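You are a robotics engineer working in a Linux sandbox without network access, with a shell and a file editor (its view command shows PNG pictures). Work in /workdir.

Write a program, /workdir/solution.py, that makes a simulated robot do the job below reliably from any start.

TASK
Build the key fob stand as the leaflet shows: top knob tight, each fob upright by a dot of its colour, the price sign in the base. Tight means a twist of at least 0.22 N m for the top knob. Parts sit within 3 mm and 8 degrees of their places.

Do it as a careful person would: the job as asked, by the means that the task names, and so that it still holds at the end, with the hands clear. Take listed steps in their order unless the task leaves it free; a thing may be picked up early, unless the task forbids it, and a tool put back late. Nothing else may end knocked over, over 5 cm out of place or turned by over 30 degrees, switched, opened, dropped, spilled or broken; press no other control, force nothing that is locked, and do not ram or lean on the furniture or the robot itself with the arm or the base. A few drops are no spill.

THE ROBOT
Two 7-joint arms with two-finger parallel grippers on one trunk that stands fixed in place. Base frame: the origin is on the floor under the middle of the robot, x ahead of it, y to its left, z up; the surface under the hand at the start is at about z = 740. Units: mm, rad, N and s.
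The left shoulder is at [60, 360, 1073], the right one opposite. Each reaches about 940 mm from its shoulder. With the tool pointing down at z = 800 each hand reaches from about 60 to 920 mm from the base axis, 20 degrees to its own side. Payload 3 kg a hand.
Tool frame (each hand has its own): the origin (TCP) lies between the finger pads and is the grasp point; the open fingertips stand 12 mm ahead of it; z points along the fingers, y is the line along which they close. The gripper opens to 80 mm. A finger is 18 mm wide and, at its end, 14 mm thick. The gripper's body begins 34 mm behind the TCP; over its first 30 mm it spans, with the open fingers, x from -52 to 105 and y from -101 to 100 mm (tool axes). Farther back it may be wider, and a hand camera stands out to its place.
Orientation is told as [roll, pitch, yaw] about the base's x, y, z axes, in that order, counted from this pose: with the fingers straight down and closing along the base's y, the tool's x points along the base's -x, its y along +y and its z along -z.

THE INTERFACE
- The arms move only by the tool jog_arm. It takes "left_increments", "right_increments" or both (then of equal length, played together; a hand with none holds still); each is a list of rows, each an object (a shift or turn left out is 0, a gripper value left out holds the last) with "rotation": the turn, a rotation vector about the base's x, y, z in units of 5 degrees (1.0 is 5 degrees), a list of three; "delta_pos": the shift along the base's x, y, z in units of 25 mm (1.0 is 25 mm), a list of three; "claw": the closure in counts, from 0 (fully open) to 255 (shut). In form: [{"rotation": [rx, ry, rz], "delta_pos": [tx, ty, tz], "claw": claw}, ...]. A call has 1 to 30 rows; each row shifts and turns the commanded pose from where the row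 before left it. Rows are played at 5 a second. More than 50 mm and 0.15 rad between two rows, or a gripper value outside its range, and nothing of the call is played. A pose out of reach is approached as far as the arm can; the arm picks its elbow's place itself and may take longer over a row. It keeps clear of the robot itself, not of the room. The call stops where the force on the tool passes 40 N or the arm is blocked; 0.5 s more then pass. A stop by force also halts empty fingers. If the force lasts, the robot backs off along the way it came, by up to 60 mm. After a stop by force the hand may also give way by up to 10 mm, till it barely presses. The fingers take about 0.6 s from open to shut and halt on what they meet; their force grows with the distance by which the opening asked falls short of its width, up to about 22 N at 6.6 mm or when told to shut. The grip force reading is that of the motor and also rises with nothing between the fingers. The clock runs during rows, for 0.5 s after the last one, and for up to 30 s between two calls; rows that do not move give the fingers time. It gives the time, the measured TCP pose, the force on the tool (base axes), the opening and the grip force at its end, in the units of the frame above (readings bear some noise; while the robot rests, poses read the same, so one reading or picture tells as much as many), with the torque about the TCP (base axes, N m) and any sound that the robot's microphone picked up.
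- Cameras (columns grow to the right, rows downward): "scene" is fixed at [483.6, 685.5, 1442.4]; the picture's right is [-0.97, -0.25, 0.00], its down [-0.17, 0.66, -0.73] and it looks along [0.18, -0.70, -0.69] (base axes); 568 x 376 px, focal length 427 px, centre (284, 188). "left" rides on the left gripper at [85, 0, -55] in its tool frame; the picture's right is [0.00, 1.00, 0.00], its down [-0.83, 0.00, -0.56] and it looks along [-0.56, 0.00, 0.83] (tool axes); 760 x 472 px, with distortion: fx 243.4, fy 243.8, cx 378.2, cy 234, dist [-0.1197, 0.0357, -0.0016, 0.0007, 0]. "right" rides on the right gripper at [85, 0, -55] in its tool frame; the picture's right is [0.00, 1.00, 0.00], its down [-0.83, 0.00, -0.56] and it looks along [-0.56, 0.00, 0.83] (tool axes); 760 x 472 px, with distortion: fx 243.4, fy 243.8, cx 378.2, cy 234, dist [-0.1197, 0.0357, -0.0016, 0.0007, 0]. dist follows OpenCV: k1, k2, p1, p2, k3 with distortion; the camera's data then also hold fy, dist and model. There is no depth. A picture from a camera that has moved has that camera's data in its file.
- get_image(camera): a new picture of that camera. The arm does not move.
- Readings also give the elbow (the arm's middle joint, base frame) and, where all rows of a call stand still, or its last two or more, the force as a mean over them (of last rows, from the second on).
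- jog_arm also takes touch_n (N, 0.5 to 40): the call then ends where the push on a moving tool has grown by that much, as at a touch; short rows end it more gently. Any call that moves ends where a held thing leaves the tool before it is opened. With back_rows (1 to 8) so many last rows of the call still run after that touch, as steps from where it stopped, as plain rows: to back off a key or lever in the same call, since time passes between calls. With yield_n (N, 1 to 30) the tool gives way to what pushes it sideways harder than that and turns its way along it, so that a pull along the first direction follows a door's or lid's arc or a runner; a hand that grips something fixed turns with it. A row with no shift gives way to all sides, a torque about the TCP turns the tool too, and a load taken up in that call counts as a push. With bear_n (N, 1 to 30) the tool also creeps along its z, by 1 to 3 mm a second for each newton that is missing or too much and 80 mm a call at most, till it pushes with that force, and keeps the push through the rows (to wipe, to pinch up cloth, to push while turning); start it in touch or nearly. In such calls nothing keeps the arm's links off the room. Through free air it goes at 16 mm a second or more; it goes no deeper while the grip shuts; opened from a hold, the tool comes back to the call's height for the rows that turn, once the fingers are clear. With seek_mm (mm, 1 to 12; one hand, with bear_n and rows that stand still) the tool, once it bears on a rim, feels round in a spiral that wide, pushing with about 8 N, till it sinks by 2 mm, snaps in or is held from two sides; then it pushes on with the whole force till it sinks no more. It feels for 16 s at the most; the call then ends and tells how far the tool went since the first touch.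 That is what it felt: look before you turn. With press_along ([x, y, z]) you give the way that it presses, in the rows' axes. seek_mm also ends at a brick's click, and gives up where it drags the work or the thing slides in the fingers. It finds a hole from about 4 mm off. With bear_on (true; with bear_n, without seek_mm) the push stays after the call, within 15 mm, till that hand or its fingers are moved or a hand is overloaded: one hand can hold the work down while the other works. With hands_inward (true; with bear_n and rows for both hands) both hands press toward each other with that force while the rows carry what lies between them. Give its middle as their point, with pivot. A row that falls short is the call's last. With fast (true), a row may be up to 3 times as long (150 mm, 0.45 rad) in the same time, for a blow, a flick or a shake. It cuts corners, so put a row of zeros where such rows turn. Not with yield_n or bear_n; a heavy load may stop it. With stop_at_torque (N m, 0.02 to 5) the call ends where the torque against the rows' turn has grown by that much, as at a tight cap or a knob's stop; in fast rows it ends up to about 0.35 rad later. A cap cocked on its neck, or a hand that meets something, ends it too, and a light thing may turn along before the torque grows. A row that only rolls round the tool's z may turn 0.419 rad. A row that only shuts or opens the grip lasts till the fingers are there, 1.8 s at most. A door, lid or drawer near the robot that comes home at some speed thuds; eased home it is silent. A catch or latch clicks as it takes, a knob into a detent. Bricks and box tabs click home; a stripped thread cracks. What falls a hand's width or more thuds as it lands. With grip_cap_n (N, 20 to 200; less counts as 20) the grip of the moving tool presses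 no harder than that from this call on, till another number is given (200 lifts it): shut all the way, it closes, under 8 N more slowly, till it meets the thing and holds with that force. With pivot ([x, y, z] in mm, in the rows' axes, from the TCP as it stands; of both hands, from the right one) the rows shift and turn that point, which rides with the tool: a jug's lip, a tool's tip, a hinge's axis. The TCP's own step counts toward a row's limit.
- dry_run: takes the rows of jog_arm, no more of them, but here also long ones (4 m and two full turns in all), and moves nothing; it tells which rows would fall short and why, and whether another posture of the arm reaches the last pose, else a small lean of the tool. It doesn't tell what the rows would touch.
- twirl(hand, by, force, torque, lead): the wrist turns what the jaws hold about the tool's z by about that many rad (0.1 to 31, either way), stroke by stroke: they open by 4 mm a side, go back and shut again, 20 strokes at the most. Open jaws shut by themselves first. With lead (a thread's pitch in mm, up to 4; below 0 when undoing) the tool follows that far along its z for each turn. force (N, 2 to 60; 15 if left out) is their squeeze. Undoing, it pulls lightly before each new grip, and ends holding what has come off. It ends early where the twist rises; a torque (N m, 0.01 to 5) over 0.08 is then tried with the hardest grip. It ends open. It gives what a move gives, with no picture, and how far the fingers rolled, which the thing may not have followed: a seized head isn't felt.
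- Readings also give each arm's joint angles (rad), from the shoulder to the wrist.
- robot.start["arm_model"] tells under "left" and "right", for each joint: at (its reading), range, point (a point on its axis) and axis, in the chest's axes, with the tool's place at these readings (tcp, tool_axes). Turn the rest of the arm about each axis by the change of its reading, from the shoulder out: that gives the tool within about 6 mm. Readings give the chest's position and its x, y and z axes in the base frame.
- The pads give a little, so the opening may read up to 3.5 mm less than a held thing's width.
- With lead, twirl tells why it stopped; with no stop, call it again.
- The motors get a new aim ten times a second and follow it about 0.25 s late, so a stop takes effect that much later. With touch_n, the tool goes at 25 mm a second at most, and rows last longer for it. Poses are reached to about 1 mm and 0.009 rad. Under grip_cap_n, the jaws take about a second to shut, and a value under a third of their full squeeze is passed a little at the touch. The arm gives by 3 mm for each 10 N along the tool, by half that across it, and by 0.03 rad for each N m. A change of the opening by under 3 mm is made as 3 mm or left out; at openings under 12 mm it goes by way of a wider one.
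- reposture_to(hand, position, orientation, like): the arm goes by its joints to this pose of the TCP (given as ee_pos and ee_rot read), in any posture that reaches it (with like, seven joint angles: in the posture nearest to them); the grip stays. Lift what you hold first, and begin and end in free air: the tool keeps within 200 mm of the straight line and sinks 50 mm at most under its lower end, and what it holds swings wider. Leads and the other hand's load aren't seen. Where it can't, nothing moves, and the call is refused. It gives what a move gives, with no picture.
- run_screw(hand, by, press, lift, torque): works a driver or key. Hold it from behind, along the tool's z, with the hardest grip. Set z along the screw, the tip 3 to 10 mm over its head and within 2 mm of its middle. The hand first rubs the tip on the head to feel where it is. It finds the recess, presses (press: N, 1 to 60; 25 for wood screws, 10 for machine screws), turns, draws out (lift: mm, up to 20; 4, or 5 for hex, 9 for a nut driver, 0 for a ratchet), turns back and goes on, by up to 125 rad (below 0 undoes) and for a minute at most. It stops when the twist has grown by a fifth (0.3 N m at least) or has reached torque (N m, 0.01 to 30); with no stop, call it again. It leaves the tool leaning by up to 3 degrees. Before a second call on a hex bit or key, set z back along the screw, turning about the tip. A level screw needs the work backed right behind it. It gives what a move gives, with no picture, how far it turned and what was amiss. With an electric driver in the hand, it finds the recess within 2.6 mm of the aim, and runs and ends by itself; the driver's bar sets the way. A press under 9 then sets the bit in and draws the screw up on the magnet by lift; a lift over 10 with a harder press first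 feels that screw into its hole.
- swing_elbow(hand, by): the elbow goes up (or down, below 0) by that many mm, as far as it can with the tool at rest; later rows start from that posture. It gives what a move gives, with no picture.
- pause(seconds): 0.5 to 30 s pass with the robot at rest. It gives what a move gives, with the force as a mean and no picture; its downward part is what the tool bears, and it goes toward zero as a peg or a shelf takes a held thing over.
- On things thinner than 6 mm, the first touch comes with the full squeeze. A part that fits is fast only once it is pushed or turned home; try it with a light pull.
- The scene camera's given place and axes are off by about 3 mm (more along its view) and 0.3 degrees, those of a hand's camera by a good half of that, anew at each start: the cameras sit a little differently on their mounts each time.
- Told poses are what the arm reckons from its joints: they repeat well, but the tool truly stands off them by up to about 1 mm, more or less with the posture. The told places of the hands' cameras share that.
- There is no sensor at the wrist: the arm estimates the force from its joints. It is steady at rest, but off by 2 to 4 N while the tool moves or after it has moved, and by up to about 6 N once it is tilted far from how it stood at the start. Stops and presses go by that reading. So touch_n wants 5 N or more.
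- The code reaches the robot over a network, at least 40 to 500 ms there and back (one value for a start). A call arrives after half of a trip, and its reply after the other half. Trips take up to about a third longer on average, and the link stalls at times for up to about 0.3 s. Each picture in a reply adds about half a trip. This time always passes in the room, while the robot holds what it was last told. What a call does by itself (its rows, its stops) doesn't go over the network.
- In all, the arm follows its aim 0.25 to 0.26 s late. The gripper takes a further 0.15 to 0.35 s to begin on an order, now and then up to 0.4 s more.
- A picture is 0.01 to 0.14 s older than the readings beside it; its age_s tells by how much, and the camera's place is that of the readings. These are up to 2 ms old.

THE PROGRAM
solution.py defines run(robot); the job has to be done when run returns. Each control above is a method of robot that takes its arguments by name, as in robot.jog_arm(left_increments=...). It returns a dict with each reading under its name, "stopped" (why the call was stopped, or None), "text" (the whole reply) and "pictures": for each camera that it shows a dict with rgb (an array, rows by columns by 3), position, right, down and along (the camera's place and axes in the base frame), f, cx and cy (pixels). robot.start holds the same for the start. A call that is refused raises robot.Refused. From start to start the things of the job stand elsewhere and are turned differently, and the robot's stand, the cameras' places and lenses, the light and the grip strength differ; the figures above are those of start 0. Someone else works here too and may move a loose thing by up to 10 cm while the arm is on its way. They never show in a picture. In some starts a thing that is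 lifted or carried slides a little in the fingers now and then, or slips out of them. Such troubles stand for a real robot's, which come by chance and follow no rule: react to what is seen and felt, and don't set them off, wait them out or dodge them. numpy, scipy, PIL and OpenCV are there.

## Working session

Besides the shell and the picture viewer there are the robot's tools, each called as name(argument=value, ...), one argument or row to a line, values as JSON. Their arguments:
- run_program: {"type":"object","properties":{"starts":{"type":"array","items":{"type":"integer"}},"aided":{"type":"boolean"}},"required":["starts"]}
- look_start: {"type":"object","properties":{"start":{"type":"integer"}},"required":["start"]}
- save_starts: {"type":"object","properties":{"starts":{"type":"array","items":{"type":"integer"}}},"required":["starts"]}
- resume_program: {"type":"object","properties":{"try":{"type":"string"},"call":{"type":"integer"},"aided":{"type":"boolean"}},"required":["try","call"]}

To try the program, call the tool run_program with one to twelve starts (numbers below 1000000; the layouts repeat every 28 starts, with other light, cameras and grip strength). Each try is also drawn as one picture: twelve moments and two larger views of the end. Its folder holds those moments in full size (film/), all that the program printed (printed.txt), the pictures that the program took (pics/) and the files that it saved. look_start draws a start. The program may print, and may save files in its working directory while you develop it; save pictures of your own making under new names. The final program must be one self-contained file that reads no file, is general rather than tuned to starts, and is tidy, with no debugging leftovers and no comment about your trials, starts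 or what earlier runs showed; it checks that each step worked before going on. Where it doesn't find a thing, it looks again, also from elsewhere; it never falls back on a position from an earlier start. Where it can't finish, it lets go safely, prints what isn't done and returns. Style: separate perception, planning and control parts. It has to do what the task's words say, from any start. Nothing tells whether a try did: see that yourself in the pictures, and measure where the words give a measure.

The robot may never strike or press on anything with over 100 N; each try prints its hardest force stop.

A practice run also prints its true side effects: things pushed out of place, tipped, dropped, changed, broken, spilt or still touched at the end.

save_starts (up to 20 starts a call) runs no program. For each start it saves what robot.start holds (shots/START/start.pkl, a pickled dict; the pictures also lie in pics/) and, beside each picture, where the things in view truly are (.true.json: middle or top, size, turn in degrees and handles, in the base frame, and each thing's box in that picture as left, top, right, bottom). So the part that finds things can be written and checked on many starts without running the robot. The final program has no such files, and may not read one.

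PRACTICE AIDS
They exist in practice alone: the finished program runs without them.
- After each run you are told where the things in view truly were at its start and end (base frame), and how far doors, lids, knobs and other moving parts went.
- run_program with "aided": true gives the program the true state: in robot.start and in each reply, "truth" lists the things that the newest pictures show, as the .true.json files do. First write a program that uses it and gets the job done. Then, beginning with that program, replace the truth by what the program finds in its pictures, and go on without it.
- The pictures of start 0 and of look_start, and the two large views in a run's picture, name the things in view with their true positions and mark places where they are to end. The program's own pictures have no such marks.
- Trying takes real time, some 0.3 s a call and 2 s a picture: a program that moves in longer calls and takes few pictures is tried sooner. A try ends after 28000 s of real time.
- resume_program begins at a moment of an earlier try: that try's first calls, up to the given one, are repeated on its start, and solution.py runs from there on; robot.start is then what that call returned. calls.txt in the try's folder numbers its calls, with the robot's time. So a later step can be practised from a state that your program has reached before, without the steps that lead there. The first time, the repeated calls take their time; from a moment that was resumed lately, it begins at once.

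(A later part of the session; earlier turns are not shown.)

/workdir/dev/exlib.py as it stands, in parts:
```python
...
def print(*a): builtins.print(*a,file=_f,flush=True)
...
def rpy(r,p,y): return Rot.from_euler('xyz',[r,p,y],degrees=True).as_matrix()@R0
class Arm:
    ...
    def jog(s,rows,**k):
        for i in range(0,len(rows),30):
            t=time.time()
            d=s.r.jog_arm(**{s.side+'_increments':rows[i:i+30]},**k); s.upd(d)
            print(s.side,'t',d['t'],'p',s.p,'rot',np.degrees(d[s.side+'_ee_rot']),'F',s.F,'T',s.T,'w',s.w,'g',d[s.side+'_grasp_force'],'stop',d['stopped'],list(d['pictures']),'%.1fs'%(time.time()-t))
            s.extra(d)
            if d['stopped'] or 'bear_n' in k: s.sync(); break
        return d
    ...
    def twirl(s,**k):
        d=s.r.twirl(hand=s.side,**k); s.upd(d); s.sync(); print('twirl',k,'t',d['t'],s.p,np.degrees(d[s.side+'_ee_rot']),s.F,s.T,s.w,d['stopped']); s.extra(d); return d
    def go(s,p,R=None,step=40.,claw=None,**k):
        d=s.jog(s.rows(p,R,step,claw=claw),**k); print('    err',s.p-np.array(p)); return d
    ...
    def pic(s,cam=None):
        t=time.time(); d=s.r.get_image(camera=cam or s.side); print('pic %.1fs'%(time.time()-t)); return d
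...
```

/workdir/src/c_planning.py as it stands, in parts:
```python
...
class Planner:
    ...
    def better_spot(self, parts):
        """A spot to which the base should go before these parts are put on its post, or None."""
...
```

```bash
cd /workdir && cut -c1-230 runs/012_start28/log.txt | sed -n 28,175p
```

```text
  22    32   > carry_out T(right short sleeve c2.8 pick[551.9 -42.4 758.    0.   -0.   -0. ] place[739.  -58.2 782.    0.    0.    1.5] drop145)
  22    32    > reach_for right short sleeve [ 0.  0. 18.  0.  0.  0.] 32
  23    44     jog r 22  [552.1 -42.1 782.2] [-0.1  0.  -0.1] F [1.4 0.1 1. ] w 79.9 q [ 0.2  0.6  0.3  2.  -0.4  0.5  0.8]   
  24    46     jog r 1  [552.  -42.3 782.1] [-0.1  0.  -0.1] F [1.5 0.1 0.8] w 46.1 q [ 0.2  0.6  0.3  2.  -0.4  0.5  0.8]   
  25    46     pic 9 right
  25    46     fit refine short sleeve pic 9 [553.  -41.2 739.3   0.   -0.   -0. ] d [ 1.07  1.28 -0.67  0.04 -0.04 -0.  ] sup 0.80 pres 0.88
  26    47     jog r 1  [552.8 -41.  782.1] [-0.1  0.  -0.1] F [0.2 0.5 0.8] w 46.1 q [ 0.2  0.6  0.3  2.  -0.4  0.5  0.8]   
  27    48      jog r 5 {'touch_n': 9} [552.3 -40.6 757.5] [-0.1  0.  -0.1] F [-0.4  0.6  0. ] w 46.1 q [ 0.3  0.7  0.3  2.  -0.4  0.5  0.9]   
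  27    48     = feel [553.  -41.2 757.3   0.    0.   -0. ] -> 0.17
  28    50    jog r 1  [552.3 -40.7 757.5] [-0.1  0.  -0.1] F [-0.5  0.6 -0.1] w 30.2 q [ 0.3  0.7  0.3  2.  -0.4  0.5  0.9]   
  29    52    jog r 4  [552.3 -40.9 763. ] [-0.1  0.  -0.1] F [ 0.6  0.7 -0.1] w 30.2 q [ 0.2  0.7  0.3  2.  -0.4  0.5  0.8]   
  30    56    jog r 22  [739.1 -58.4 981. ] [-0.1  0.   1.7] F [ 1.5  0.6 -1.7] w 30.2 q [ 0.2  0.7  0.4  1.2 -0.3  1.2  0.5]   
  31    56    pic 10 right
  31    56    fit refine base pic 10 [739.9 -58.3 739.3  -0.2  -0.  -13.7] d [ 0.82 -0.05 -0.7  -0.16  0.03 -0.14] sup 0.89 pres 0.93
  31    56    fit grip_seen short sleeve pic 10 [740.8 -58.7 962.8  -0.2  -0.4   1.7] d [-0.95 -0.33  0.01  0.04 -0.37  0.03] sup 0.80 pres 
  31    56    > insert right Seat 15 145.00
  32    58     jog r 3  [740.2 -57.7 961.7] [0.4 0.3 1.1] F [0.3 2.3 0.1] w 30.2 q [ 0.2  0.8  0.4  1.3 -0.3  1.2  0.5]   
  33    59     jog r 1  [738.9 -58.  961.9] [0.  0.  1.2] F [ 0.7  1.3 -1. ] w 30.2 q [ 0.2  0.8  0.4  1.3 -0.3  1.2  0.5]   
  34    60     jog r 1  [739.1 -58.  960.8] [0.  0.1 1.7] F [-0.6  0.9 -1.5] w 30.2 q [ 0.2  0.8  0.4  1.3 -0.3  1.2  0.5]   
  35    62      jog r 8 {'touch_n': 6.0} [739.1 -57.8 945.8] [0.  0.1 1.2] F [-1.7  0.7  1.1] w 30.2 q [ 0.2  0.8  0.4  1.3 -0.3  1.1  0.5]   
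  35    62     = feel [739.3 -57.8 945.5   0.    0.    1.3] -> 0.33
  36    63      jog r 4 {'touch_n': 9} [739.2 -57.9 926.5] [ 0.2 -0.4  1.1] F [ 1.9 -1.1  0. ] w 30.2 q [ 0.2  0.8  0.4  1.3 -0.3  1.1  0.5]   
  36    63     = feel [739.3 -57.8 926.5   0.    0.    1.3] -> 0.03
  37    64     jog r 1  [739.1 -57.8 926.5] [ 0.2 -0.4  1.1] F [ 1.9 -1.1  0. ] w 46.4 q [ 0.2  0.8  0.4  1.3 -0.3  1.1  0.5]  thud 
  38    66     jog r 5  [739.3 -58.  952.1] [ 0.2 -0.4  1.2] F [0.1 0.2 0.9] w 46.4 q [ 0.2  0.8  0.4  1.3 -0.3  1.1  0.5]   
  38    66    > confirm right short sleeve
  39    69     jog r 13  [ 639.2 -102.1  893.1] [-0.4  0.2 23.8] F [0.6 1.3 0.9] w 46.4 q [-0.   0.5  0.5  1.9 -0.3  0.8  0.2]   
  40    69     pic 11 right
  40    69      fit sits short sleeve pic 11 [740.  -57.8 763.3   0.    0.    1.3] d [ 0. -0.  0. -0.  0. -0.] sup 0.00 pres 0.81
  40    69     = sits short sleeve -> True
  40    69  > thread large tier
  40    69   = better_spot [large tier,long sleeve,small tier,..5] -> None
  41    74    jog r 20  [ 389.8 -541.5 1080.1] [0.2 0.1 0.2] F [-0.4  1.7 -0.8] w 46.4 q [-0.5 -0.5  0.   2.6  0.   1.1 -0.5]   
  42    74   = choose -> T(left large tier c3.5 pick[768.8 175.4 772.   -0.  -15.  -60.9] place[740.  -57.8 815.3   0.  -15.  -58.7] drop111)
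  42    74   > carry_out T(left large tier c3.5 pick[768.8 175.4 772.   -0.  -15.  -60.9] place[740.  -57.8 815.3   0.  -15.  -58.7] drop111)
  43    79    jog l 19  [740.5 -57.8 993.7] [  0.  -15.  -58.6] F [-0.3  1.8  0.2] w 79.9 q [ 0.4  0.8  0.2  1.2 -0.1  1.  -0.5]   
  44    79    pic 12 left
  44    79    fit refine base pic 12 [738.8 -56.9 739.3   0.2   0.3 -13.7] d [-1.09  1.35 -0.03  0.39  0.2   0.02] sup 0.86 pres 0.87
  44    79    > reach_for left large tier [   0.    0.   32.    0.  -15. -135.] 34
  45    83     jog l 16  [769.2 175.4 797.7] [  0.1 -15.2 -60.8] F [-1.2  2.1  1.5] w 79.9 q [ 0.   0.9  0.3  1.6  0.   0.6 -0.9]   
  46    84     jog l 1  [768.9 175.4 797.3] [  0.1 -15.2 -60.8] F [-1.5  1.8  1.3] w 47.9 q [ 0.   0.9  0.3  1.6  0.   0.6 -0.9]   
  47    84     pic 13 left
  47    84     fit refine large tier pic 13 [769.8 176.5 740.1   0.3  -0.1  73.8] d [ 1.    1.08  0.06  0.16  0.25 -0.22] sup 0.85 pres 0.96
  48    85     jog l 1  [770.2 176.7 797.7] [  0.2 -15.2 -61.3] F [-0.8  0.9 -0.2] w 47.9 q [ 0.   0.9  0.3  1.6  0.   0.6 -0.9]   
  49    86     jog l 1  [769.3 176.5 796.5] [ -0.3 -14.6 -61.2] F [-2.3  1.1  0.3] w 47.9 q [ 0.   0.9  0.3  1.5  0.   0.6 -0.9]   
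  50    87     jog l 1  [770.1 177.  797.5] [  0.2 -15.2 -61.3] F [-2.3  2.6  1.1] w 47.9 q [ 0.   0.9  0.3  1.6  0.   0.6 -0.9]   
  51    89      jog l 6 {'touch_n': 9} [770.6 175.9 773.2] [ -0.2 -14.8 -60.9] F [0.4 0.3 0.1] w 47.9 q [ 0.   0.9  0.2  1.5  0.   0.5 -0.9]   
  51    89     = feel [769.8 176.5 772.1   0.  -15.  -61.2] -> 1.14
  52    91    jog l 1  [770.4 176.2 773. ] [ -0.1 -14.8 -60.9] F [-0.2  0.5  0.4] w 33.8 q [ 0.   0.9  0.2  1.5  0.   0.5 -0.9]   
  53    92    jog l 4  [769.8 175.9 777.1] [ -0.2 -14.8 -60.8] F [-2.5  1.1 -1.9] w 33.8 q [ 0.   0.9  0.2  1.5  0.   0.5 -0.9]   
  54    97    jog l 23  [740.2 -57.9 995.8] [  0.2 -15.2 -59.2] F [-2.5  0.7 -2.4] w 33.8 q [ 0.3  0.8  0.3  1.2 -0.1  1.  -0.5]   
  55    97    pic 14 left
  55    97    fit grip_seen large tier pic 14 [740.2 -56.8 963.2  -0.   -0.1  75.5] d [ 0.11  0.39 -0.58  0.2   0.19  0.28] sup 0.79 pres 
  55    97    > insert left Seat 90 110.81
  56    99     jog l 3  [740.1 -58.5 976.7] [ -0.4 -15.1 -58.5] F [-1.2  1.  -0.2] w 33.8 q [ 0.3  0.8  0.3  1.2 -0.1  0.9 -0.5]   
  57   101      jog l 9 {'touch_n': 6.0} [740.2 -58.5 960. ] [  0.2 -14.6 -58.7] F [-2.4  1.  -2.2] w 33.8 q [ 0.4  0.8  0.3  1.2 -0.1  0.9 -0.5]   
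  57   101     = feel [740.  -58.4 960.4   0.  -15.  -58.7] -> -0.42
  58   103      jog l 7 {'touch_n': 9} [740.4 -58.8 927.2] [  0.1 -15.1 -58.6] F [-1.4  2.6 -1.2] w 33.8 q [ 0.4  0.9  0.3  1.2 -0.1  0.8 -0.5]   
  58   103     = feel [740.  -58.4 927.2   0.  -15.  -58.7] -> -0.02
  59   104     jog l 1  [740.4 -58.8 927.5] [  0.1 -15.1 -58.6] F [-2.9  2.7  0. ] w 47.5 q [ 0.4  0.9  0.3  1.2 -0.1  0.8 -0.5]  thud 
  60   106     jog l 5  [740.3 -59.  952.8] [  0.1 -15.1 -58.6] F [-1.2 -0.1  0.5] w 47.5 q [ 0.3  0.8  0.3  1.2 -0.1  0.9 -0.5]   
  60   106    > confirm left large tier
  61   110     jog l 15  [645.8   0.1 917.7] [ -0.2  -0.4 -31.6] F [ 0.   2.2 -1.6] w 47.5 q [ 0.4  0.6  0.1  1.6 -0.1  0.9  0.1]   
  62   110     pic 15 left
  62   110      fit sits large tier pic 15 [739.4 -58.1 783.5   0.3   0.   76.1] d [-0.13 -0.38  0.18  0.04  0.35 -0.22] sup 0.89 pres 0.98
  62   110     = sits large tier -> True
  62   110  > thread long sleeve
  62   110   = better_spot [long sleeve,small tier,orange sleeve,..4] -> None
  63   114    jog l 17  [ 389.9  540.2 1079.3] [0.2 0.2 0.3] F [ 0.8 -0.4  0.5] w 47.5 q [-0.1 -0.6 -0.3  2.6 -0.2  1.1 -0.3]   
  64   114   = choose -> T(right long sleeve c0.9 pick[587.  245.6 788.   -0.  -15.   45. ] place[739.6 -57.7 861.3   0.  -15.   46.3] drop65)
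  64   114   > carry_out T(right long sleeve c0.9 pick[587.  245.6 788.   -0.  -15.   45. ] place[739.6 -57.7 861.3   0.  -15.   46.3] drop65)
  64   114    > reach_for right long sleeve [  0.   0.  48.   0. -15.  45.] 32
  65   121     jog r 29  [587.7 246.8 815.6] [ -0.3 -15.   45. ] F [ 0.9 -0.8  1. ] w 46.4 q [ 0.5  1.1  0.5  1.2 -0.6  0.7  0.4]   
  66   121     pic 16 right
  66   121     fit refine long sleeve pic 16 [588.9 247.8 738.9   0.    0.1  -0. ] d [ 1.97  2.22 -1.14  0.05  0.15 -0.01] sup 0.84 pres 0.85
  67   122     jog r 1  [589.7 248.2 816.2] [  0.2 -15.2  44.8] F [-0.6 -0.5 -1. ] w 46.4 q [ 0.5  1.1  0.5  1.2 -0.6  0.7  0.4]   
  68   122     jog r 1  [587.8 247.8 815.2] [ -0.2 -15.1  45.4] F [ 0.6 -1.2 -0.7] w 46.4 q [ 0.5  1.1  0.5  1.2 -0.6  0.7  0.4]   
  69   123     jog r 1  [589.  247.5 815.8] [ -0.1 -15.1  44.7] F [ 3.2  0.4 -1.1] w 46.4 q [ 0.6  1.1  0.5  1.2 -0.6  0.7  0.4]   
  70   125      jog r 6 {'touch_n': 9} [589.4 247.5 786.9] [  0.  -14.6  45.2] F [1.6 0.4 0.9] w 46.4 q [ 0.6  1.2  0.5  1.1 -0.6  0.7  0.3]   
  70   125     = feel [588.9 247.8 786.9   0.  -15.   45. ] -> 0.04
  71   127    jog r 1  [589.5 247.4 786.9] [  0.2 -14.7  45.2] F [ 0.6  0.7 -0.4] w 31.0 q [ 0.6  1.2  0.5  1.1 -0.6  0.7  0.3]   
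  72   128    jog r 4  [589.7 247.3 792.6] [  0.2 -14.7  45.2] F [ 2.8  1.  -0.5] w 31.0 q [ 0.6  1.2  0.5  1.1 -0.6  0.7  0.3]   
  73   134    jog r 27  [ 739.6  -57.6 1011.1] [  0.3 -14.8  46.3] F [1.4 0.7 0.4] w 31.0 q [-0.1  0.6  0.6  1.5 -0.3  0.9 -0.2]   
  74   134    pic 17 right
  74   134    fit refine base pic 17 [740.3 -57.6 738.9  -0.   -0.1 -13.8] d [ 1.51 -0.67 -0.33 -0.27 -0.28 -0.13] sup 0.90 pres 0.89
  74   134    fit grip_seen long sleeve pic 17 [739.5 -58.  963.8   0.1  -0.1   1.5] d [ 0.13 -0.43 -0.77  0.27 -0.03 -0.2 ] sup 0.83 pres 
  74   134    > insert right Seat 15 64.82
  75   136     jog r 3  [739.4 -56.9 989.9] [ -0.4 -15.1  46.5] F [0.8 0.6 1.3] w 31.0 q [-0.1  0.7  0.6  1.5 -0.4  0.8 -0.2]   
  76   136     jog r 1  [740.2 -57.2 991.9] [  0.2 -14.4  46. ] F [ 2.1  1.8 -0.4] w 31.0 q [-0.1  0.7  0.6  1.5 -0.3  0.8 -0.2]   
  77   137     jog r 1  [740.3 -57.6 990.8] [  0.  -14.9  46. ] F [ 1.7  2.5 -0.8] w 31.0 q [-0.1  0.7  0.6  1.5 -0.4  0.8 -0.2]   
  78   139      jog r 8 {'touch_n': 6.0} [740.7 -57.4 974.4] [  0.4 -14.6  46.4] F [2.3 0.8 0.1] w 31.0 q [-0.1  0.7  0.6  1.5 -0.4  0.8 -0.2]   
  78   139     = feel [740.1 -57.4 975.    0.  -14.7  46.2] -> -0.59
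  79   142      jog r 10 {'touch_n': 9} [739.6 -57.5 925.2] [ -0.1 -14.5  46. ] F [ 1.2  0.6 -1. ] w 31.0 q [-0.1  0.7  0.6  1.6 -0.4  0.7 -0.2]   
  79   142     = feel [740.1 -57.4 925.8   0.  -14.7  46.2] -> -0.61
  80   143     jog r 1  [739.6 -57.5 925.4] [ -0.2 -14.5  46. ] F [ 1.3  0.7 -0.7] w 46.1 q [-0.1  0.7  0.6  1.6 -0.4  0.7 -0.2]   
  81   145     jog r 5  [739.1 -57.9 950.5] [ -0.2 -14.5  46. ] F [ 1.2 -0.8 -0.4] w 46.1 q [-0.1  0.7  0.6  1.6 -0.4  0.8 -0.2]   
  81   145    > confirm right long sleeve
  82   148     jog r 13  [ 639.3 -102.1  959.8] [ 0.  -0.1 23.8] F [ 0.4  1.5 -0.8] w 46.1 q [-0.1  0.4  0.6  1.9 -0.3  0.9  0.2]   
  83   148     pic 18 right
  83   148      fit sits long sleeve pic 18 [741.4 -58.6 812.   -0.2   0.3   1.2] d [ 1.28 -1.11 -0.94 -0.19  0.32  0.  ] sup 0.78 pres 0.25
  83   148     = sits long sleeve -> True
  83   148  > thread small tier
  83   148   = better_spot [small tier,orange sleeve,knob] -> None
  84   148   = choose -> T(right small tier c0.7 pick[ 770.5 -241.7  772.    -0.     0.   -31. ] place[740.1 -57.5 898.9   0.    0.  -13.8] drop27)
  84   148   > carry_out T(right small tier c0.7 pick[ 770.5 -241.7  772.    -0.     0.   -31. ] place[740.1 -57.5 898.9   0.    0.  -13.8] drop27)
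  85   152    jog r 13  [740.8 -56.6 994.6] [ -0.1   0.1 -13.3] F [-0.5  1.6 -2.9] w 46.1 q [ 0.2  0.8  0.4  1.2 -0.3  1.2  0.8]   
  86   152    pic 19 right
  86   152    fit refine base pic 19 [739.3 -59.3 738.8  -0.1  -0.1 -13.9] d [-0.99 -1.72 -0.19 -0.05 -0.02 -0.15] sup 0.85 pres 0.80
  86   152    > reach_for right small tier [  0.   0.  32.   0.   0. -90.] 34
  87   156     jog r 16  [ 770.1 -242.   796.2] [  0.1   0.  -31. ] F [-0.7  0.7  0. ] w 46.1 q [-0.1  0.9  0.3  1.4 -0.3  0.8  0.9]   
  88   156     pic 20 right
  88   156     fit refine small tier pic 20 [ 770.5 -240.7  739.6    0.1    0.1   59. ] d [-0.01  1.04 -0.44 -0.04  0.1  -0.03] sup 0.89 pres 0.94
  89   157     jog r 1  [ 770.5 -240.7  796.5] [  0.1   0.  -31.1] F [-0.8  2.2 -0.7] w 46.1 q [-0.1  0.9  0.3  1.4 -0.3  0.8  0.9]   
  90   159      jog r 5 {'touch_n': 9} [ 770.8 -240.8  771.4] [  0.1   0.  -31.1] F [1.5 0.5 0.6] w 46.1 q [-0.   1.   0.3  1.4 -0.3  0.8  0.9]   
  90   159     = feel [ 770.5 -240.7  771.6    0.     0.   -31. ] -> -0.16
  91   160    jog r 1  [ 770.8 -240.7  771.4] [  0.    0.  -31.1] F [1.  0.6 1.5] w 33.1 q [-0.   1.   0.3  1.4 -0.3  0.8  0.9]   
  92   162    jog r 4  [ 771.  -240.8  777.7] [  0.1   0.  -31.1] F [ 1.7  0.1 -0.1] w 33.1 q [-0.   1.   0.3  1.4 -0.3  0.8  0.9]   
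  93   166    jog r 22  [739.4 -58.8 993.7] [ -0.4   0.  -14.3] F [-0.6  1.7 -0.3] w 33.1 q [ 0.2  0.7  0.4  1.2 -0.3  1.2  0.8]   
  94   166    pic 21 right
  94   166    fit grip_seen small tier pic 21 [738.6 -59.1 962.2   0.2   0.5  75.7] d [ 0.34 -0.3  -0.37  0.12  0.16 -0.02] sup 0.85 pres 
  94   166    > insert right Seat -270 27.00
  95   168     jog r 3  [739.1 -59.3 974.8] [  0.3  -0.1 -13.8] F [-0.5 -0.7 -3.2] w 33.1 q [ 0.1  0.8  0.4  1.3 -0.3  1.2  0.8]   
  96   169     jog r 1  [739.3 -59.2 974.4] [  0.3  -0.1 -13.8] F [-0.3 -0.2 -3. ] w 33.1 q [ 0.1  0.8  0.4  1.3 -0.3  1.2  0.8]   
  97   171      jog r 8 {'touch_n': 6.0} [739.5 -58.8 958.3] [ -0.4   0.  -13.8] F [ 0.7  0.6 -2.1] w 32.8 q [ 0.1  0.8  0.4  1.3 -0.3  1.2  0.8]   
  97   171     = feel [739.3 -59.1 958.6  -0.   -0.1 -13.9] -> -0.29
  98   173      jog r 7 {'touch_n': 9} [739.6 -58.8 925. ] [ -0.1  -0.3 -14.3] F [-0.6  1.9 -0.2] w 32.8 q [ 0.1  0.8  0.4  1.3 -0.3  1.1  0.8]   
  98   173     = feel [739.3 -59.1 925.6  -0.   -0.1 -13.9] -> -0.60
  99   174     jog r 1  [739.5 -58.8 925.2] [ -0.1  -0.3 -14.3] F [-0.7  1.9  0.8] w 47.9 q [ 0.1  0.8  0.4  1.3 -0.3  1.1  0.8]   
 100   176     jog r 5  [739.3 -59.2 950.3] [ -0.1  -0.3 -14.3] F [ 0.3  0.2 -1.8] w 47.9 q [ 0.1  0.8  0.4  1.3 -0.3  1.1  0.8]   
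 100   176    > confirm right small tier
 101   178     jog r 10  [ 638.4 -103.  1002.1] [ 0.5  0.  23.9] F [0.8 0.5 0.4] w 47.9 q [-0.1  0.4  0.6  1.8 -0.2  1.   0.2]   
 102   178     pic 22 right
 102   178      fit sits small tier pic 22 [739.5 -59.2 867.3   0.2   0.1  76. ] d [ 0.44 -0.14  0.55 -0.02  0.17 -0.04] sup 0.88 pres 0.98
 102   178     = sits small tier -> True
 102   178  > thread orange sleeve
 102   178   = better_spot [orange sleeve,knob] -> None
 103   183    jog r 15  [ 390.2 -540.4 1080.1] [-0.1  0.2  0.1] F [-0.4 -1.3 -0.5] w 47.9 q [-0.6 -0.5  0.1  2.6  0.1  1.1 -0.6]   
 104   183   = choose -> T(left orange sleeve c1.0 pick[ 686.9  356.9  778.     0.    30.  -120. ] place[ 739.   -59.   934.8    0.    30.  -148.9] drop0)
 104   183   > carry_out T(left orange sleeve c1.0 pick[ 686.9  356.9  778.     0.    30.  -120. ] place[ 739.   -59.   934.8    0.    30.  -148.9] drop0)
 104   183    > reach_for left orange sleeve [   0.    0.   38.    0.   30. -120.] 32
 105   189     jog l 30  [685.6 356.6 813.8] [  -0.2   29.9 -120.1] F [-0.1 -2.6  0.3] w 47.5 q [ 0.2  0.6 -0.2  2.  -0.9  0.5 -1.2]   
 106   190     jog l 1  [686.  356.6 806.7] [  -0.2   29.9 -120.1] F [-0.1 -3.6  0.8] w 47.5 q [ 0.2  0.6 -0.2  2.  -0.9  0.5 -1.2]   
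 107   190     pic 23 left
 107   190     fit refine orange sleeve pic 23 [688.2 358.1 739.    0.1  -0.    0. ] d [ 1.29  1.21 -1.02  0.08 -0.   -0.  ] sup 0.67 pres 0.90
 108   191     jog l 1  [687.9 358.5 806.3] [   0.    30.2 -120. ] F [ 1.  -3.7 -0.5] w 47.5 q [ 0.2  0.6 -0.2  2.  -0.9  0.5 -1.2]   
 109   192     jog l 1  [688.6 357.8 806.6] [   0.1   30.2 -120. ] F [ 0.6 -3.2 -0.8] w 47.5 q [ 0.2  0.6 -0.2  2.  -0.9  0.5 -1.2]   
 110   193     jog l 1  [687.7 358.7 806.7] [  -0.3   29.8 -120.1] F [ 1.2 -2.8 -2. ] w 47.5 q [ 0.2  0.6 -0.2  2.  -0.9  0.5 -1.2]   
 111   195      jog l 6 {'touch_n': 9} [688.  357.7 777. ] [   0.3   29.9 -119.8] F [ 0.1 -4.7  0.4] w 47.5 q [ 0.3  0.7 -0.2  2.  -0.9  0.4 -1.2]   
```

View /workdir/runs/012_start28/film.png

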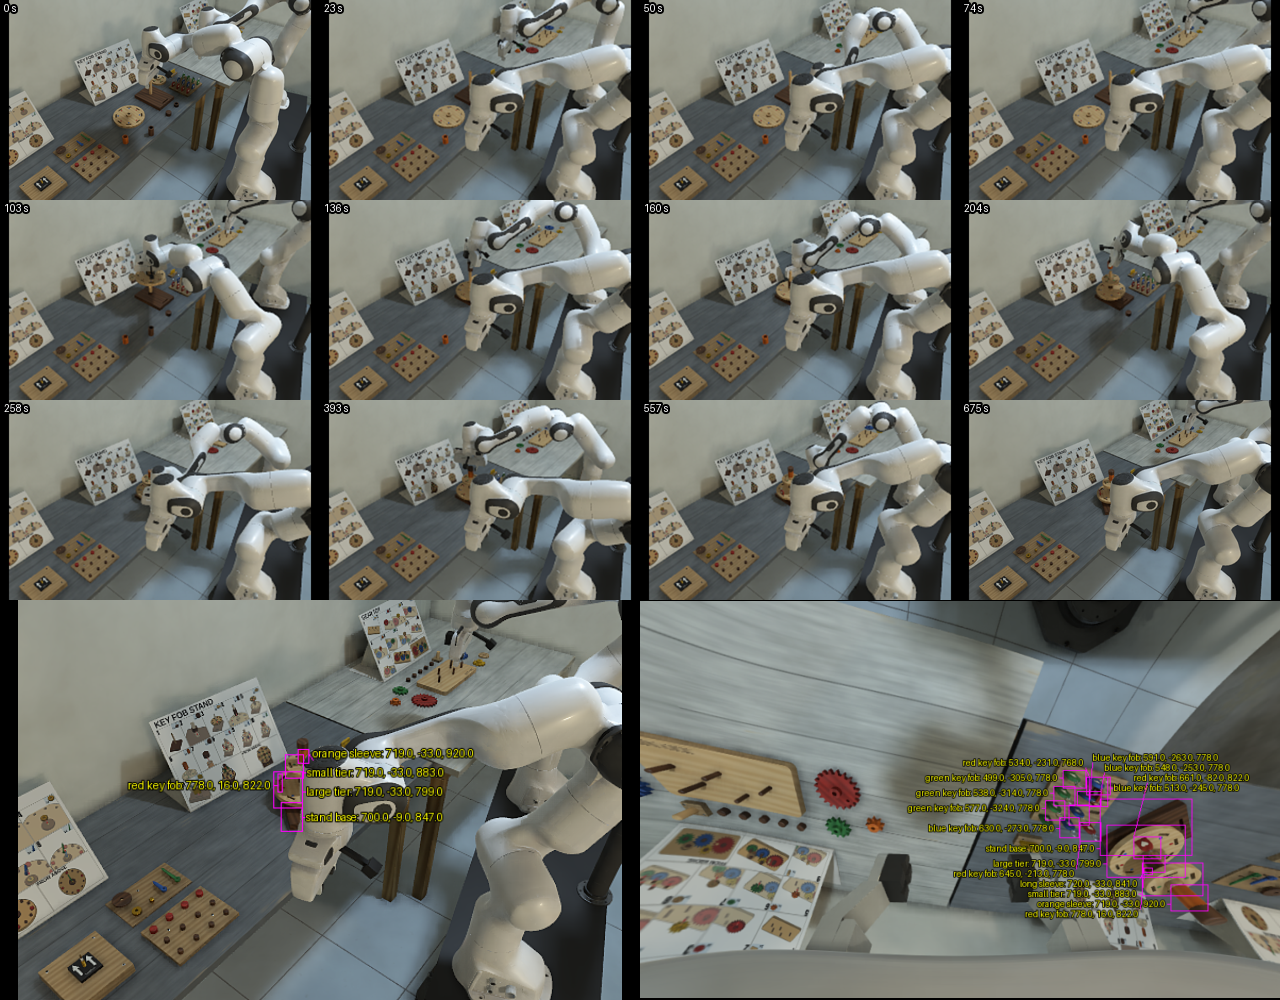

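```bash
cd /workdir && cat > dev/lg <<'E'
#!/bin/sh
# lg RUN FROM TO [all]
f=$(ls -d /workdir/runs/*$1 | tail -1)/log.txt
awk -v a=${2:-0} -v b=${3:-99999} '($1>=a && $1<=b) || $1!~/^[0-9]/' $f | { if [ -z "$4" ]; then awk '!/ jog | pic [0-9]+ (l|r)|> reach_for|> carry_out|> confirm|better_spot.*None/ || /stopped|thud|click|crack/'; else cat; fi; } | sed -E 's/ +/ /g; s/\[ /[/g; s/ \]/]/g; s/-0\. /0 /g; s/stopped in row/STOP/; s/the force on the tool changed by as much as was asked.*/touch/; s/\((left|right) hand\)://; s/.touch_n.: /t/' | { if [ "$4" = q ]; then cat; else sed -E 's/ q \[[^]]*\]//'; fi; } | cut -c1-${W:-220}
E
chmod +x dev/lg; dev/lg start28 126 200; W=330 dev/lg start28 143 149 a;  W=400 dev/lg start28 233 241 a; grep twi runs/012_start28/log.txt | cut -c1-600
```

```text
 126 226 = choose -> T(right knob c0.4 pick[564. 53.9 757. 0 0 0.] place[739.4 -58.5 964.5 0. 0. 1.1] drop0)
 129 233 fit refine knob pic 26 [565.8 56.8 740.5 0 0. 0.1] d [1.83 2.91 0.49 0 0. 0.05] sup 0.01 pres 0.02
 129 233 > find knob
 136 245 = search knob -> True
 136 245 PRINT Trying again, as the knob is not where it was.
 136 245 > thread knob
 138 250 = choose -> T(right knob c0.4 pick[618.7 76.6 757. 0. 0 105.] place[739.4 -58.5 964.5 0. 0. 106.1] drop0)
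 140 255 fit refine knob pic 29 [621.1 78. 738.8 0. 0 0.] d [2.37 1.41 -1.23 0.03 -0.03 0.] sup 0.73 pres 0.90
 144 260 = feel [621.1 78. 755.8 0. 0. 105.] -> -1.07
 147 264 jog r 21 [622.2 77.4 834.8] [-0.2 -0.3 104.9] F [-0.6 0.6 0.] w 0.0 STOP 5  the held thing left the tool; the commanded pose is now the measured one 
 147 264 PRINT Trying again, as the knob has slipped from the fingers.
 147 264 > thread knob
 148 264 = choose -> T(right knob c0.4 pick[622.1 77.7 835.9 0.1 -0.2 -0.1] place[739.4 -58.5 964.5 0. 0. 1.1] drop0)
 151 271 fit refine knob pic 30 [622.2 77.8 818.9 0.1 -0.2 -0.1] d [0.02 0.03 -0.01 0 0. -0.] sup 0.00 pres 0.00
 151 271 > find knob
 158 284 = search knob -> True
 158 284 PRINT Trying again, as the knob is not where it was.
 158 284 > thread knob
 160 288 = choose -> T(right knob c1.1 pick[621.3 77.1 757. 0 0. 90.] place[739.4 -58.5 964.5 0. 0. 91.1] drop0)
 162 294 fit refine knob pic 33 [622.9 78.3 738.5 0 0 0.] d [1.53 1.23 -1.48 0 -0.05 -0.] sup 0.74 pres 0.95
 166 298 = feel [622.9 78.3 755.5 0. 0. 90.] -> -0.62
 170 306 fit refine base pic 34 [739.4 -58.2 738.9 0.2 -0.2 -13.9] d [-0.92 -1.62 -0.61 -0.35 0.06 0.03] sup 0.87 pres 0.86
 170 306 fit grip_seen knob pic 34 [739.6 -58.7 978.9 0.7 0.2 1.] d [-0.12 0.16 -0.59 0. -0.73 -0.] sup 0.77 pres 
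 170 306 > insert right Seat 15 0.00
 174 311 jog r 6 {t6.0} [738.5 -58.4 962.8] [0.2 0.1 91.] F [-0.3 2.6 -0.4] w 35.6 STOP 6  touch
 174 311 = feel [738.7 -58.8 962.2 0. 0 91.1] -> 0.56
 178 317 fit sits knob pic 35 [739.2 -59. 946.2 0. 0 1.1] d [0.46 -0.28 -0.62 0.01 -0.01 -0.] sup 0.67 pres 0.95
 178 317 = sits knob -> True
 178 317 > tighten_knob
 180 320 fit refine base pic 36 [739. -58.8 739.1 0. -0.1 -13.9] d [-0.46 -0.64 0.2 -0.15 0.12 -0.02] sup 0.87 pres 0.85
 184 325 = feel [739. -58.8 964.1 0.1 0.2 68.9] -> 0.44
 185 393 twi r 0 {'by': 31, 'force': 30, 'torque': 0.35, 'lead': 1.0} [738.8 -60.5 960.1] [-0.3 0.9 -80.9] F [0.8 -0.2 -0.2] w 54.4 ['fingers rolled: 18.326', 'strokes: 7']
 185 393 = screw 31 -> False
 186 460 twi r 0 {'by': 31, 'force': 30, 'torque': 0.35, 'lead': 1.0} [738.6 -60.1 958.1] [-0.4 1. -81.4] F [-0.4 1.2 1.] w 54.4 ['fingers rolled: 15.708', 'strokes: 6']
 186 460 = screw 31 -> False
 187 497 twi r 0 {'by': 31, 'force': 30, 'torque': 0.35, 'lead': 1.0} [737.8 -59.4 957.1] [-0.5 -0.8 104.5] F [-1.7 -1.1 0.8] w 54.4 the twist at the wrist rose to the torque asked for ['fingers rolled: 3.648', 'strokes:
 187 497 = screw 31 -> True
 190 503 fit sits knob pic 37 [739.9 -60.7 939.7 0.3 0.3 -13.9] d [1.17 -1.9 -1.39 0.32 0.25 -0.03] sup 0.78 pres 0.81
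 190 503 = sits knob -> True
 190 503 > slot_in red fob [[Seat,Seat,Seat,..4],[Seat,Seat,Seat,..4],[Seat,Seat,Seat,..4],..4]
 192 507 = choose -> T(left red fob c9.9 pick[528.2 -185.3 783. 0 -27. -13.5] place[757.7 14.4 825.9 0. -27. -103.9] drop0)
 195 513 fit refine rack pic 38 [572. -259.2 739. -0.2 0.3 -13.9] d [-0.1 0.35 -1.04 -0.13 0.35 -0.41] sup 0.81 pres 0.94
 195 513 fit refine red fob pic 38 [528.4 -184.5 742.7 -0.2 0.3 -14.] d [-0.2 0.14 -0.37 0 0. -0.13] sup 0.80 pres 0.74
 199 519 = feel [528.4 -184.5 781.7 0. -27. -14.] -> -0.89
 143 258 jog r 1 [620.7 77.7 783.1] [0.3 -0.2 104.9] F [0.2 1.7 -0.2] w 50.8 
 144 260 jog r 6 {t9} [621.6 77.8 754.7] [-0.2 -0.3 104.9] F [1.3 0.8 2.] w 50.8 
 144 260 = feel [621.1 78. 755.8 0. 0. 105.] -> -1.07
 145 262 jog r 1 [621.5 77.8 754.6] [-0.2 -0.3 104.9] F [1.2 0.8 2.2] w 36.0 
 146 263 jog r 4 [621.6 77.8 761.] [-0.2 -0.3 104.9] F [-0.1 1.2 0.4] w 36.0 
 147 264 jog r 21 [622.2 77.4 834.8] [-0.2 -0.3 104.9] F [-0.6 0.6 0.] w 0.0 STOP 5  the held thing left the tool; the commanded pose is now the measured one 
 147 264 PRINT Trying again, as the knob has slipped from the fingers.
 147 264 > thread knob
 147 264 = better_spot [knob] -> None
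 148 264 = choose -> T(right knob c0.4 pick[622.1 77.7 835.9 0.1 -0.2 -0.1] place[739.4 -58.5 964.5 0. 0. 1.1] drop0)
 148 264 > carry_out T(right knob c0.4 pick[622.1 77.7 835.9 0.1 -0.2 -0.1] place[739.4 -58.5 964.5 0. 0. 1.1] drop0)
 148 264 > reach_for right knob [0. 0. 17. 0. 0. 0.] 36
 149 270 jog r 23 [621.8 77.6 863.4] [0.2 -0.2 -0.1] F [-1.8 -0.5 0.] w 0.0 
 233 584 jog r 1 [606.2 -202.6 834.3] [0.1 -24.1 166.1] F [1.8 2.2 1.9] w 41.8 
 234 585 jog r 1 [605.7 -202.9 834.] [-0.2 -23.7 166.8] F [-0.6 1.7 1.2] w 41.8 
 235 586 jog r 1 [605.3 -202.4 833.5] [0.1 -24.1 166.1] F [-1.9 -0.1 1.5] w 41.8 
 236 589 jog r 11 {t9} [607.1 -202.4 782.4] [0.1 -24.1 166.2] F [0.9 -1.3 1.8] w 41.8 
 236 589 = feel [605.9 -202.5 782.2 0. -24. 166.3] -> 0.23
 237 590 jog r 1 [607. -202.7 782.3] [0.1 -24.1 166.2] F [0.9 -1.1 1.9] w 27.0 
 238 592 jog r 6 [607.1 -202.7 798.1] [0.1 -24.1 166.2] F [0.7 1.5 0.6] w 27.0 
 239 596 jog r 30 [618.3 -169.7 906.7] [9.2 -11.2 128.6] F [-0.3 1.5 0.4] w 0.0 STOP 15  the held thing left the tool; the commanded pose is now the measured one thud 
 239 596 PRINT Trying again, as the red fob has slipped from the fingers.
 239 596 > slot_in red fob [[Seat,Seat],[Seat,Seat,Seat,..4],[Seat,Seat,Seat,..4],..4]
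 240 596 = choose -> T(right red fob c3.3 pick[617.6 -169. 906.2 9.3 -14.2 128.1] place[668. -34.7 826.3 0 -27. -20.4] drop0)
 240 596 > carry_out T(right red fob c3.3 pick[617.6 -169. 906.2 9.3 -14.2 128.1] place[668. -34.7 826.3 0 -27. -20.4] drop0)
 240 596 > reach_for right red fob [0. 0. 39. 0. -27. 180.] 28
 241 599 jog r 10 [617.3 -168.9 959.6] [9.3 -14.3 128.2] F [-1.5 3. -0.3] w 0.0 
 185   393    twi r 0 {'by': 31, 'force': 30, 'torque': 0.35, 'lead': 1.0} [738.8 -60.5 960.1] [ -0.3   0.9 -80.9] F [ 0.8 -0.2 -0.2] w 54.4 q [ 0.5  0.7 -0.2  1.3  0.2  1.1  1.7]   ['fingers rolled: 18.326', 'strokes: 7']
 186   460    twi r 0 {'by': 31, 'force': 30, 'torque': 0.35, 'lead': 1.0} [738.6 -60.1 958.1] [ -0.4   1.  -81.4] F [-0.4  1.2  1. ] w 54.4 q [ 0.5  0.7 -0.2  1.3  0.1  1.1  1.8]   ['fingers rolled: 15.708', 'strokes: 6']
 187   497    twi r 0 {'by': 31, 'force': 30, 'torque': 0.35, 'lead': 1.0} [737.8 -59.4 957.1] [ -0.5  -0.8 104.5] F [-1.7 -1.1  0.8] w 54.4 q [ 0.2  0.7  0.4  1.3 -0.3  1.1 -1.3] the twist at the wrist rose to the torque asked for  ['fingers rolled: 3.648', 'strokes: 4', 'stopped: the twist at the wrist rose to the torque asked for']
```

```bash
cd /workdir && dev/lg start28 200 262; ls runs/012_start28/pics | head -12; sed -n 145,149p runs/012_start28/calls.txt | cut -c1-300
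```

```text
 204 531 fit refine base pic 39 [738.3 -60.9 739.1 0.4 0.2 -20.3] d [-0.68 -2.02 0.04 0.45 0.15 -6.37] sup 0.84 pres 0.84
 204 531 fit refine large tier pic 39 [738.8 -61.5 783.3 0.1 -0.3 69.5] d [-0.11 0.36 0.17 0.12 0.12 -0.2] sup 0.88 pres 0.97
 204 531 fit grip_seen red fob pic 39 [757.4 12.3 823.5 0. -0.7 -103.7] d [-1.1 0.05 -0.3 0.04 -1.34 -0.06] sup 0.88 pres 
 204 531 > insert left Seat 180 0.00
 206 534 = feel [765.6 10.3 825.8 0. -27.6 -110.5] -> 0.12
 209 538 fit sits red fob pic 40 [765.4 9.1 785.8 0. 0.3 -110.7] d [0. -0.44 -1.91 0.26 -0.1 -0.25] sup 0.85 pres 0.82
 209 538 = sits red fob -> True
 209 538 > slot_in red fob [[Seat,Seat,Seat],[Seat,Seat,Seat,..4],[Seat,Seat,Seat,..4],..4]
 211 543 = choose -> T(right red fob c10.1 pick[567.7 -194.1 781.8 0.2 -24.3 166.] place[712.2 -132.8 825.9 0. -24. 69.5] drop0)
 215 553 fit refine rack pic 41 [572. -258.4 739.2 0. 0.1 -13.9] d [-0.06 0.81 0.21 0.2 -0.23 -0.06] sup 0.70 pres 0.89
 215 553 fit refine red fob pic 41 [567.6 -194.1 743.3 0. 0.1 -13.8] d [0.1 -0.71 0.07 -0.01 0. 0.13] sup 0.50 pres 0.39
 217 557 = feel [567.6 -194.1 782.3 0. -24. 166.2] -> -0.13
 222 568 fit refine base pic 42 [738.9 -60.8 739.3 0.1 0 -20.3] d [0.6 0.05 0.2 -0.35 -0.1 -0.05] sup 0.86 pres 0.93
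 222 568 fit refine large tier pic 42 [739.3 -61.2 783.4 -0.1 0. 69.6] d [-0.05 0.03 -0.06 -0.01 0.01 0.11] sup 0.89 pres 0.97
 222 568 fit grip_seen red fob pic 42 [714. -130.9 820. 0.3 0.4 -110.2] d [-0.23 -0.33 2.51 0.08 0.15 -0.05] sup 0.90 pres 
 222 568 > insert right Seat 0 0.00
 226 573 = feel [712. -134.2 828.2 0.2 -23.6 69.5] -> 0.45
 229 577 fit sits red fob pic 43 [712.9 -131.8 785.8 0. -0.3 -110.5] d [0.22 0.58 -1.66 -0.32 0.1 -0.13] sup 0.90 pres 0.80
 229 577 = sits red fob -> True
 229 577 > slot_in red fob [[Seat,Seat],[Seat,Seat,Seat,..4],[Seat,Seat,Seat,..4],..4]
 230 577 = choose -> T(right red fob c10.2 pick[606.4 -203.1 782.2 0 -24.1 166.1] place[668. -34.7 826.3 0 -24. -20.4] drop0)
 232 583 fit refine rack pic 44 [571.2 -258.4 739.3 -0.1 0.1 -13.6] d [-0.72 -0.04 0.16 -0.11 -0.01 0.33] sup 0.74 pres 0.99
 232 583 fit refine red fob pic 44 [605.9 -202.5 743.2 -0.1 0.1 -13.7] d [0.62 0.38 -0.05 0.01 0 -0.11] sup 0.55 pres 0.47
 236 589 = feel [605.9 -202.5 782.2 0. -24. 166.3] -> 0.23
 239 596 jog r 30 [618.3 -169.7 906.7] [9.2 -11.2 128.6] F [-0.3 1.5 0.4] w 0.0 STOP 15  the held thing left the tool; the commanded pose is now the measured one thud 
 239 596 PRINT Trying again, as the red fob has slipped from the fingers.
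 239 596 > slot_in red fob [[Seat,Seat],[Seat,Seat,Seat,..4],[Seat,Seat,Seat,..4],..4]
 240 596 = choose -> T(right red fob c3.3 pick[617.6 -169. 906.2 9.3 -14.2 128.1] place[668. -34.7 826.3 0 -27. -20.4] drop0)
 243 600 fit refine red fob pic 45 [618.7 -179.2 868.7 -9.3 -12.5 -47.6] d [0.16 0.15 0 0 0. -0.04] sup 0.00 pres 0.00
 243 600 > find red fob
 249 608 = search red fob -> True
 249 608 PRINT Trying again, as the red fob is not where it was.
 249 608 > slot_in red fob [[Seat,Seat],[Seat,Seat,Seat,..4],[Seat,Seat,Seat,..4],..4]
 249 608 = choose -> None
 249 608 > turn_stand [[Seat,Seat],[Seat,Seat,Seat,..4],[Seat,Seat,Seat,..4],..4]
 249 608 = stand_turn [718.9 -30.8] -> 30
 249 608 > shift_stand right [0 -0.4 219. 0. 0. 104.1] 36 [718.9 -30.8 740. 0. 0. -50.3]
 252 613 fit refine base pic 48 [739.1 -61.5 739.1 -0.1 -0.1 -20.2] d [0.2 -0.66 -0.24 -0.19 -0.05 0.07] sup 0.88 pres 0.83
 253 615 = feel [738.9 -61.8 958.1 0. 0. 83.8] -> -0.27
 256 622 = feel [718.6 -31. 954.8 0. 0. 53.8] -> 3.00
 260 629 fit refine base pic 49 [719.1 -31.4 739.3 -0.1 -0.1 -50.2] d [0.24 -0.6 -0.68 -0.15 0. 0.11] sup 0.87 pres 0.83
 260 629 = choose -> None
 260 629 PRINT Trying again, as no arm can take the next part to its place.
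 260 629 > slot_in red fob [[Seat,Seat],[Seat,Seat,Seat,..4],[Seat,Seat,Seat,..4],..4]
 260 629 = choose -> None
 260 629 > turn_stand [[Seat,Seat],[Seat,Seat,Seat,..4],[Seat,Seat,Seat,..4],..4]
 260 629 = stand_turn [719.1 -31.4] -> 0
 260 629 > shift_stand right [-0.4 0.4 219. 0. 0. 121.7] 36 [719.1 -31.4 740. 0. 0. -50.2]
 262 634 fit refine base pic 50 [719.2 -31.2 738.9 -0.1 -0.2 -50.3] d [0.11 0.21 -0.4 -0.03 -0.05 -0.04] sup 0.88 pres 0.72
000_left.json
000_left.png
000_right.json
000_right.png
000_scene.json
000_scene.png
006_left.json
006_left.png
009_left.json
009_left.png
011_left.json
011_left.png
145 261.5 s jog_arm
146 262.9 s jog_arm
147 264.3 s jog_arm
148 264.8 s dry_run
149 270.1 s jog_arm
```

```bash
cd /workdir && cat > dev/ex9.py <<'E'
def run(robot):
    A=Arm(robot,'right')
    for k in range(4):
        d=A.twirl(by=31,force=15,lead=1.0)
        if d['stopped']: break
    A.pic()
    p=np.array([739,-59,957.])
    A.go(p,rpy(0,0,10)); A.go(p,rpy(0,0,120)); A.jog([{'claw':255}]); A.pic()
    A.jog([{}]*8,bear_n=12)
    for k in range(10):
        A.jog([{'rotation':[0,0,-.2]}]*2+[{}]*2,bear_n=12)
        if A.T[2]>0.45: break
    A.pic()
    A.jog([{'rotation':[0,0,-.2]}]*30,bear_n=12,stop_at_torque=0.15); A.pic()
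    A.jog([{'claw':100}]); A.jog([{'claw':255}])
    A.jog([{}]*8,bear_n=12)
    print('UNDO')
    for k in range(8):
        A.jog([{'rotation':[0,0,.1]}]*2+[{}]*2,bear_n=12)
    A.jog([{'rotation':[0,0,1]}]*8,bear_n=12); A.pic()
    print('REDO')
    A.jog([{'rotation':[0,0,-.4]}]*30,bear_n=12,stop_at_torque=0.35); A.pic()
    A.jog([{}]*3)
    A.jog([{'claw':100}]); A.jog([{}]*3); A.pic()
E
cat dev/exlib.py dev/ex9.py > solution.py
```

```text
(no output)
```

resume_program(
  try="012_start28",
  call=184,
)

```text
start 28: the program ran to its end; ended at 558 s after 32 calls; force stops 0; side effects: none; picture: runs/013_start28/film.png
truly, at the start (base frame, mm): stand base middle [710.0, -51.0, 847.0], turned -104.0 degrees; short sleeve middle [552.0, -41.0, 750.0], turned -76.0 degrees; long sleeve middle [588.0, 247.0, 767.0], turned -62.0 degrees; orange sleeve middle [688.0, 358.0, 762.0], turned -148.0 degrees; large tier middle [770.0, 176.0, 755.0], turned -16.0 degrees; small tier middle [770.0, -241.0, 755.0], turned -121.0 degrees; red key fob middle [528.0, -184.0, 778.0], turned -104.0 degrees; blue key fob middle [514.0, -244.0, 778.0], turned -104.0 degrees; red key fob middle [567.0, -194.0, 778.0], turned -104.0 degrees; blue key fob middle [552.0, -254.0, 778.0], turned -104.0 degrees; red key fob middle [606.0, -203.0, 778.0], turned -104.0 degrees; blue key fob middle [591.0, -263.0, 778.0], turned -104.0 degrees; red key fob middle [645.0, -213.0, 778.0], turned -104.0 degrees; blue key fob middle [630.0, -273.0, 778.0], turned -104.0 degrees; green key fob middle [499.0, -305.0, 778.0], turned -104.0 degrees; green key fob middle [538.0, -314.0, 778.0], turned -104.0 degrees
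truly, at the end (base frame, mm): stand base middle [708.0, -45.0, 847.0], turned -112.0 degrees; short sleeve middle [735.0, -56.0, 774.0], turned -83.0 degrees; long sleeve middle [736.0, -56.0, 841.0], turned -65.0 degrees; orange sleeve middle [735.0, -56.0, 920.0], turned 174.0 degrees; large tier middle [736.0, -56.0, 799.0], turned -23.0 degrees; small tier middle [735.0, -56.0, 883.0], turned -113.0 degrees; red key fob middle [528.0, -184.0, 778.0], turned -104.0 degrees; blue key fob middle [514.0, -244.0, 778.0], turned -104.0 degrees; red key fob middle [567.0, -194.0, 778.0], turned -104.0 degrees; blue key fob middle [552.0, -254.0, 778.0], turned -104.0 degrees; red key fob middle [606.0, -203.0, 778.0], turned -104.0 degrees; blue key fob middle [591.0, -263.0, 778.0], turned -104.0 degrees; red key fob middle [645.0, -213.0, 778.0], turned -104.0 degrees; blue key fob middle [630.0, -273.0, 778.0], turned -104.0 degrees; green key fob middle [499.0, -305.0, 778.0], turned -104.0 degrees; green key fob middle [538.0, -314.0, 778.0], turned -104.0 degrees
```

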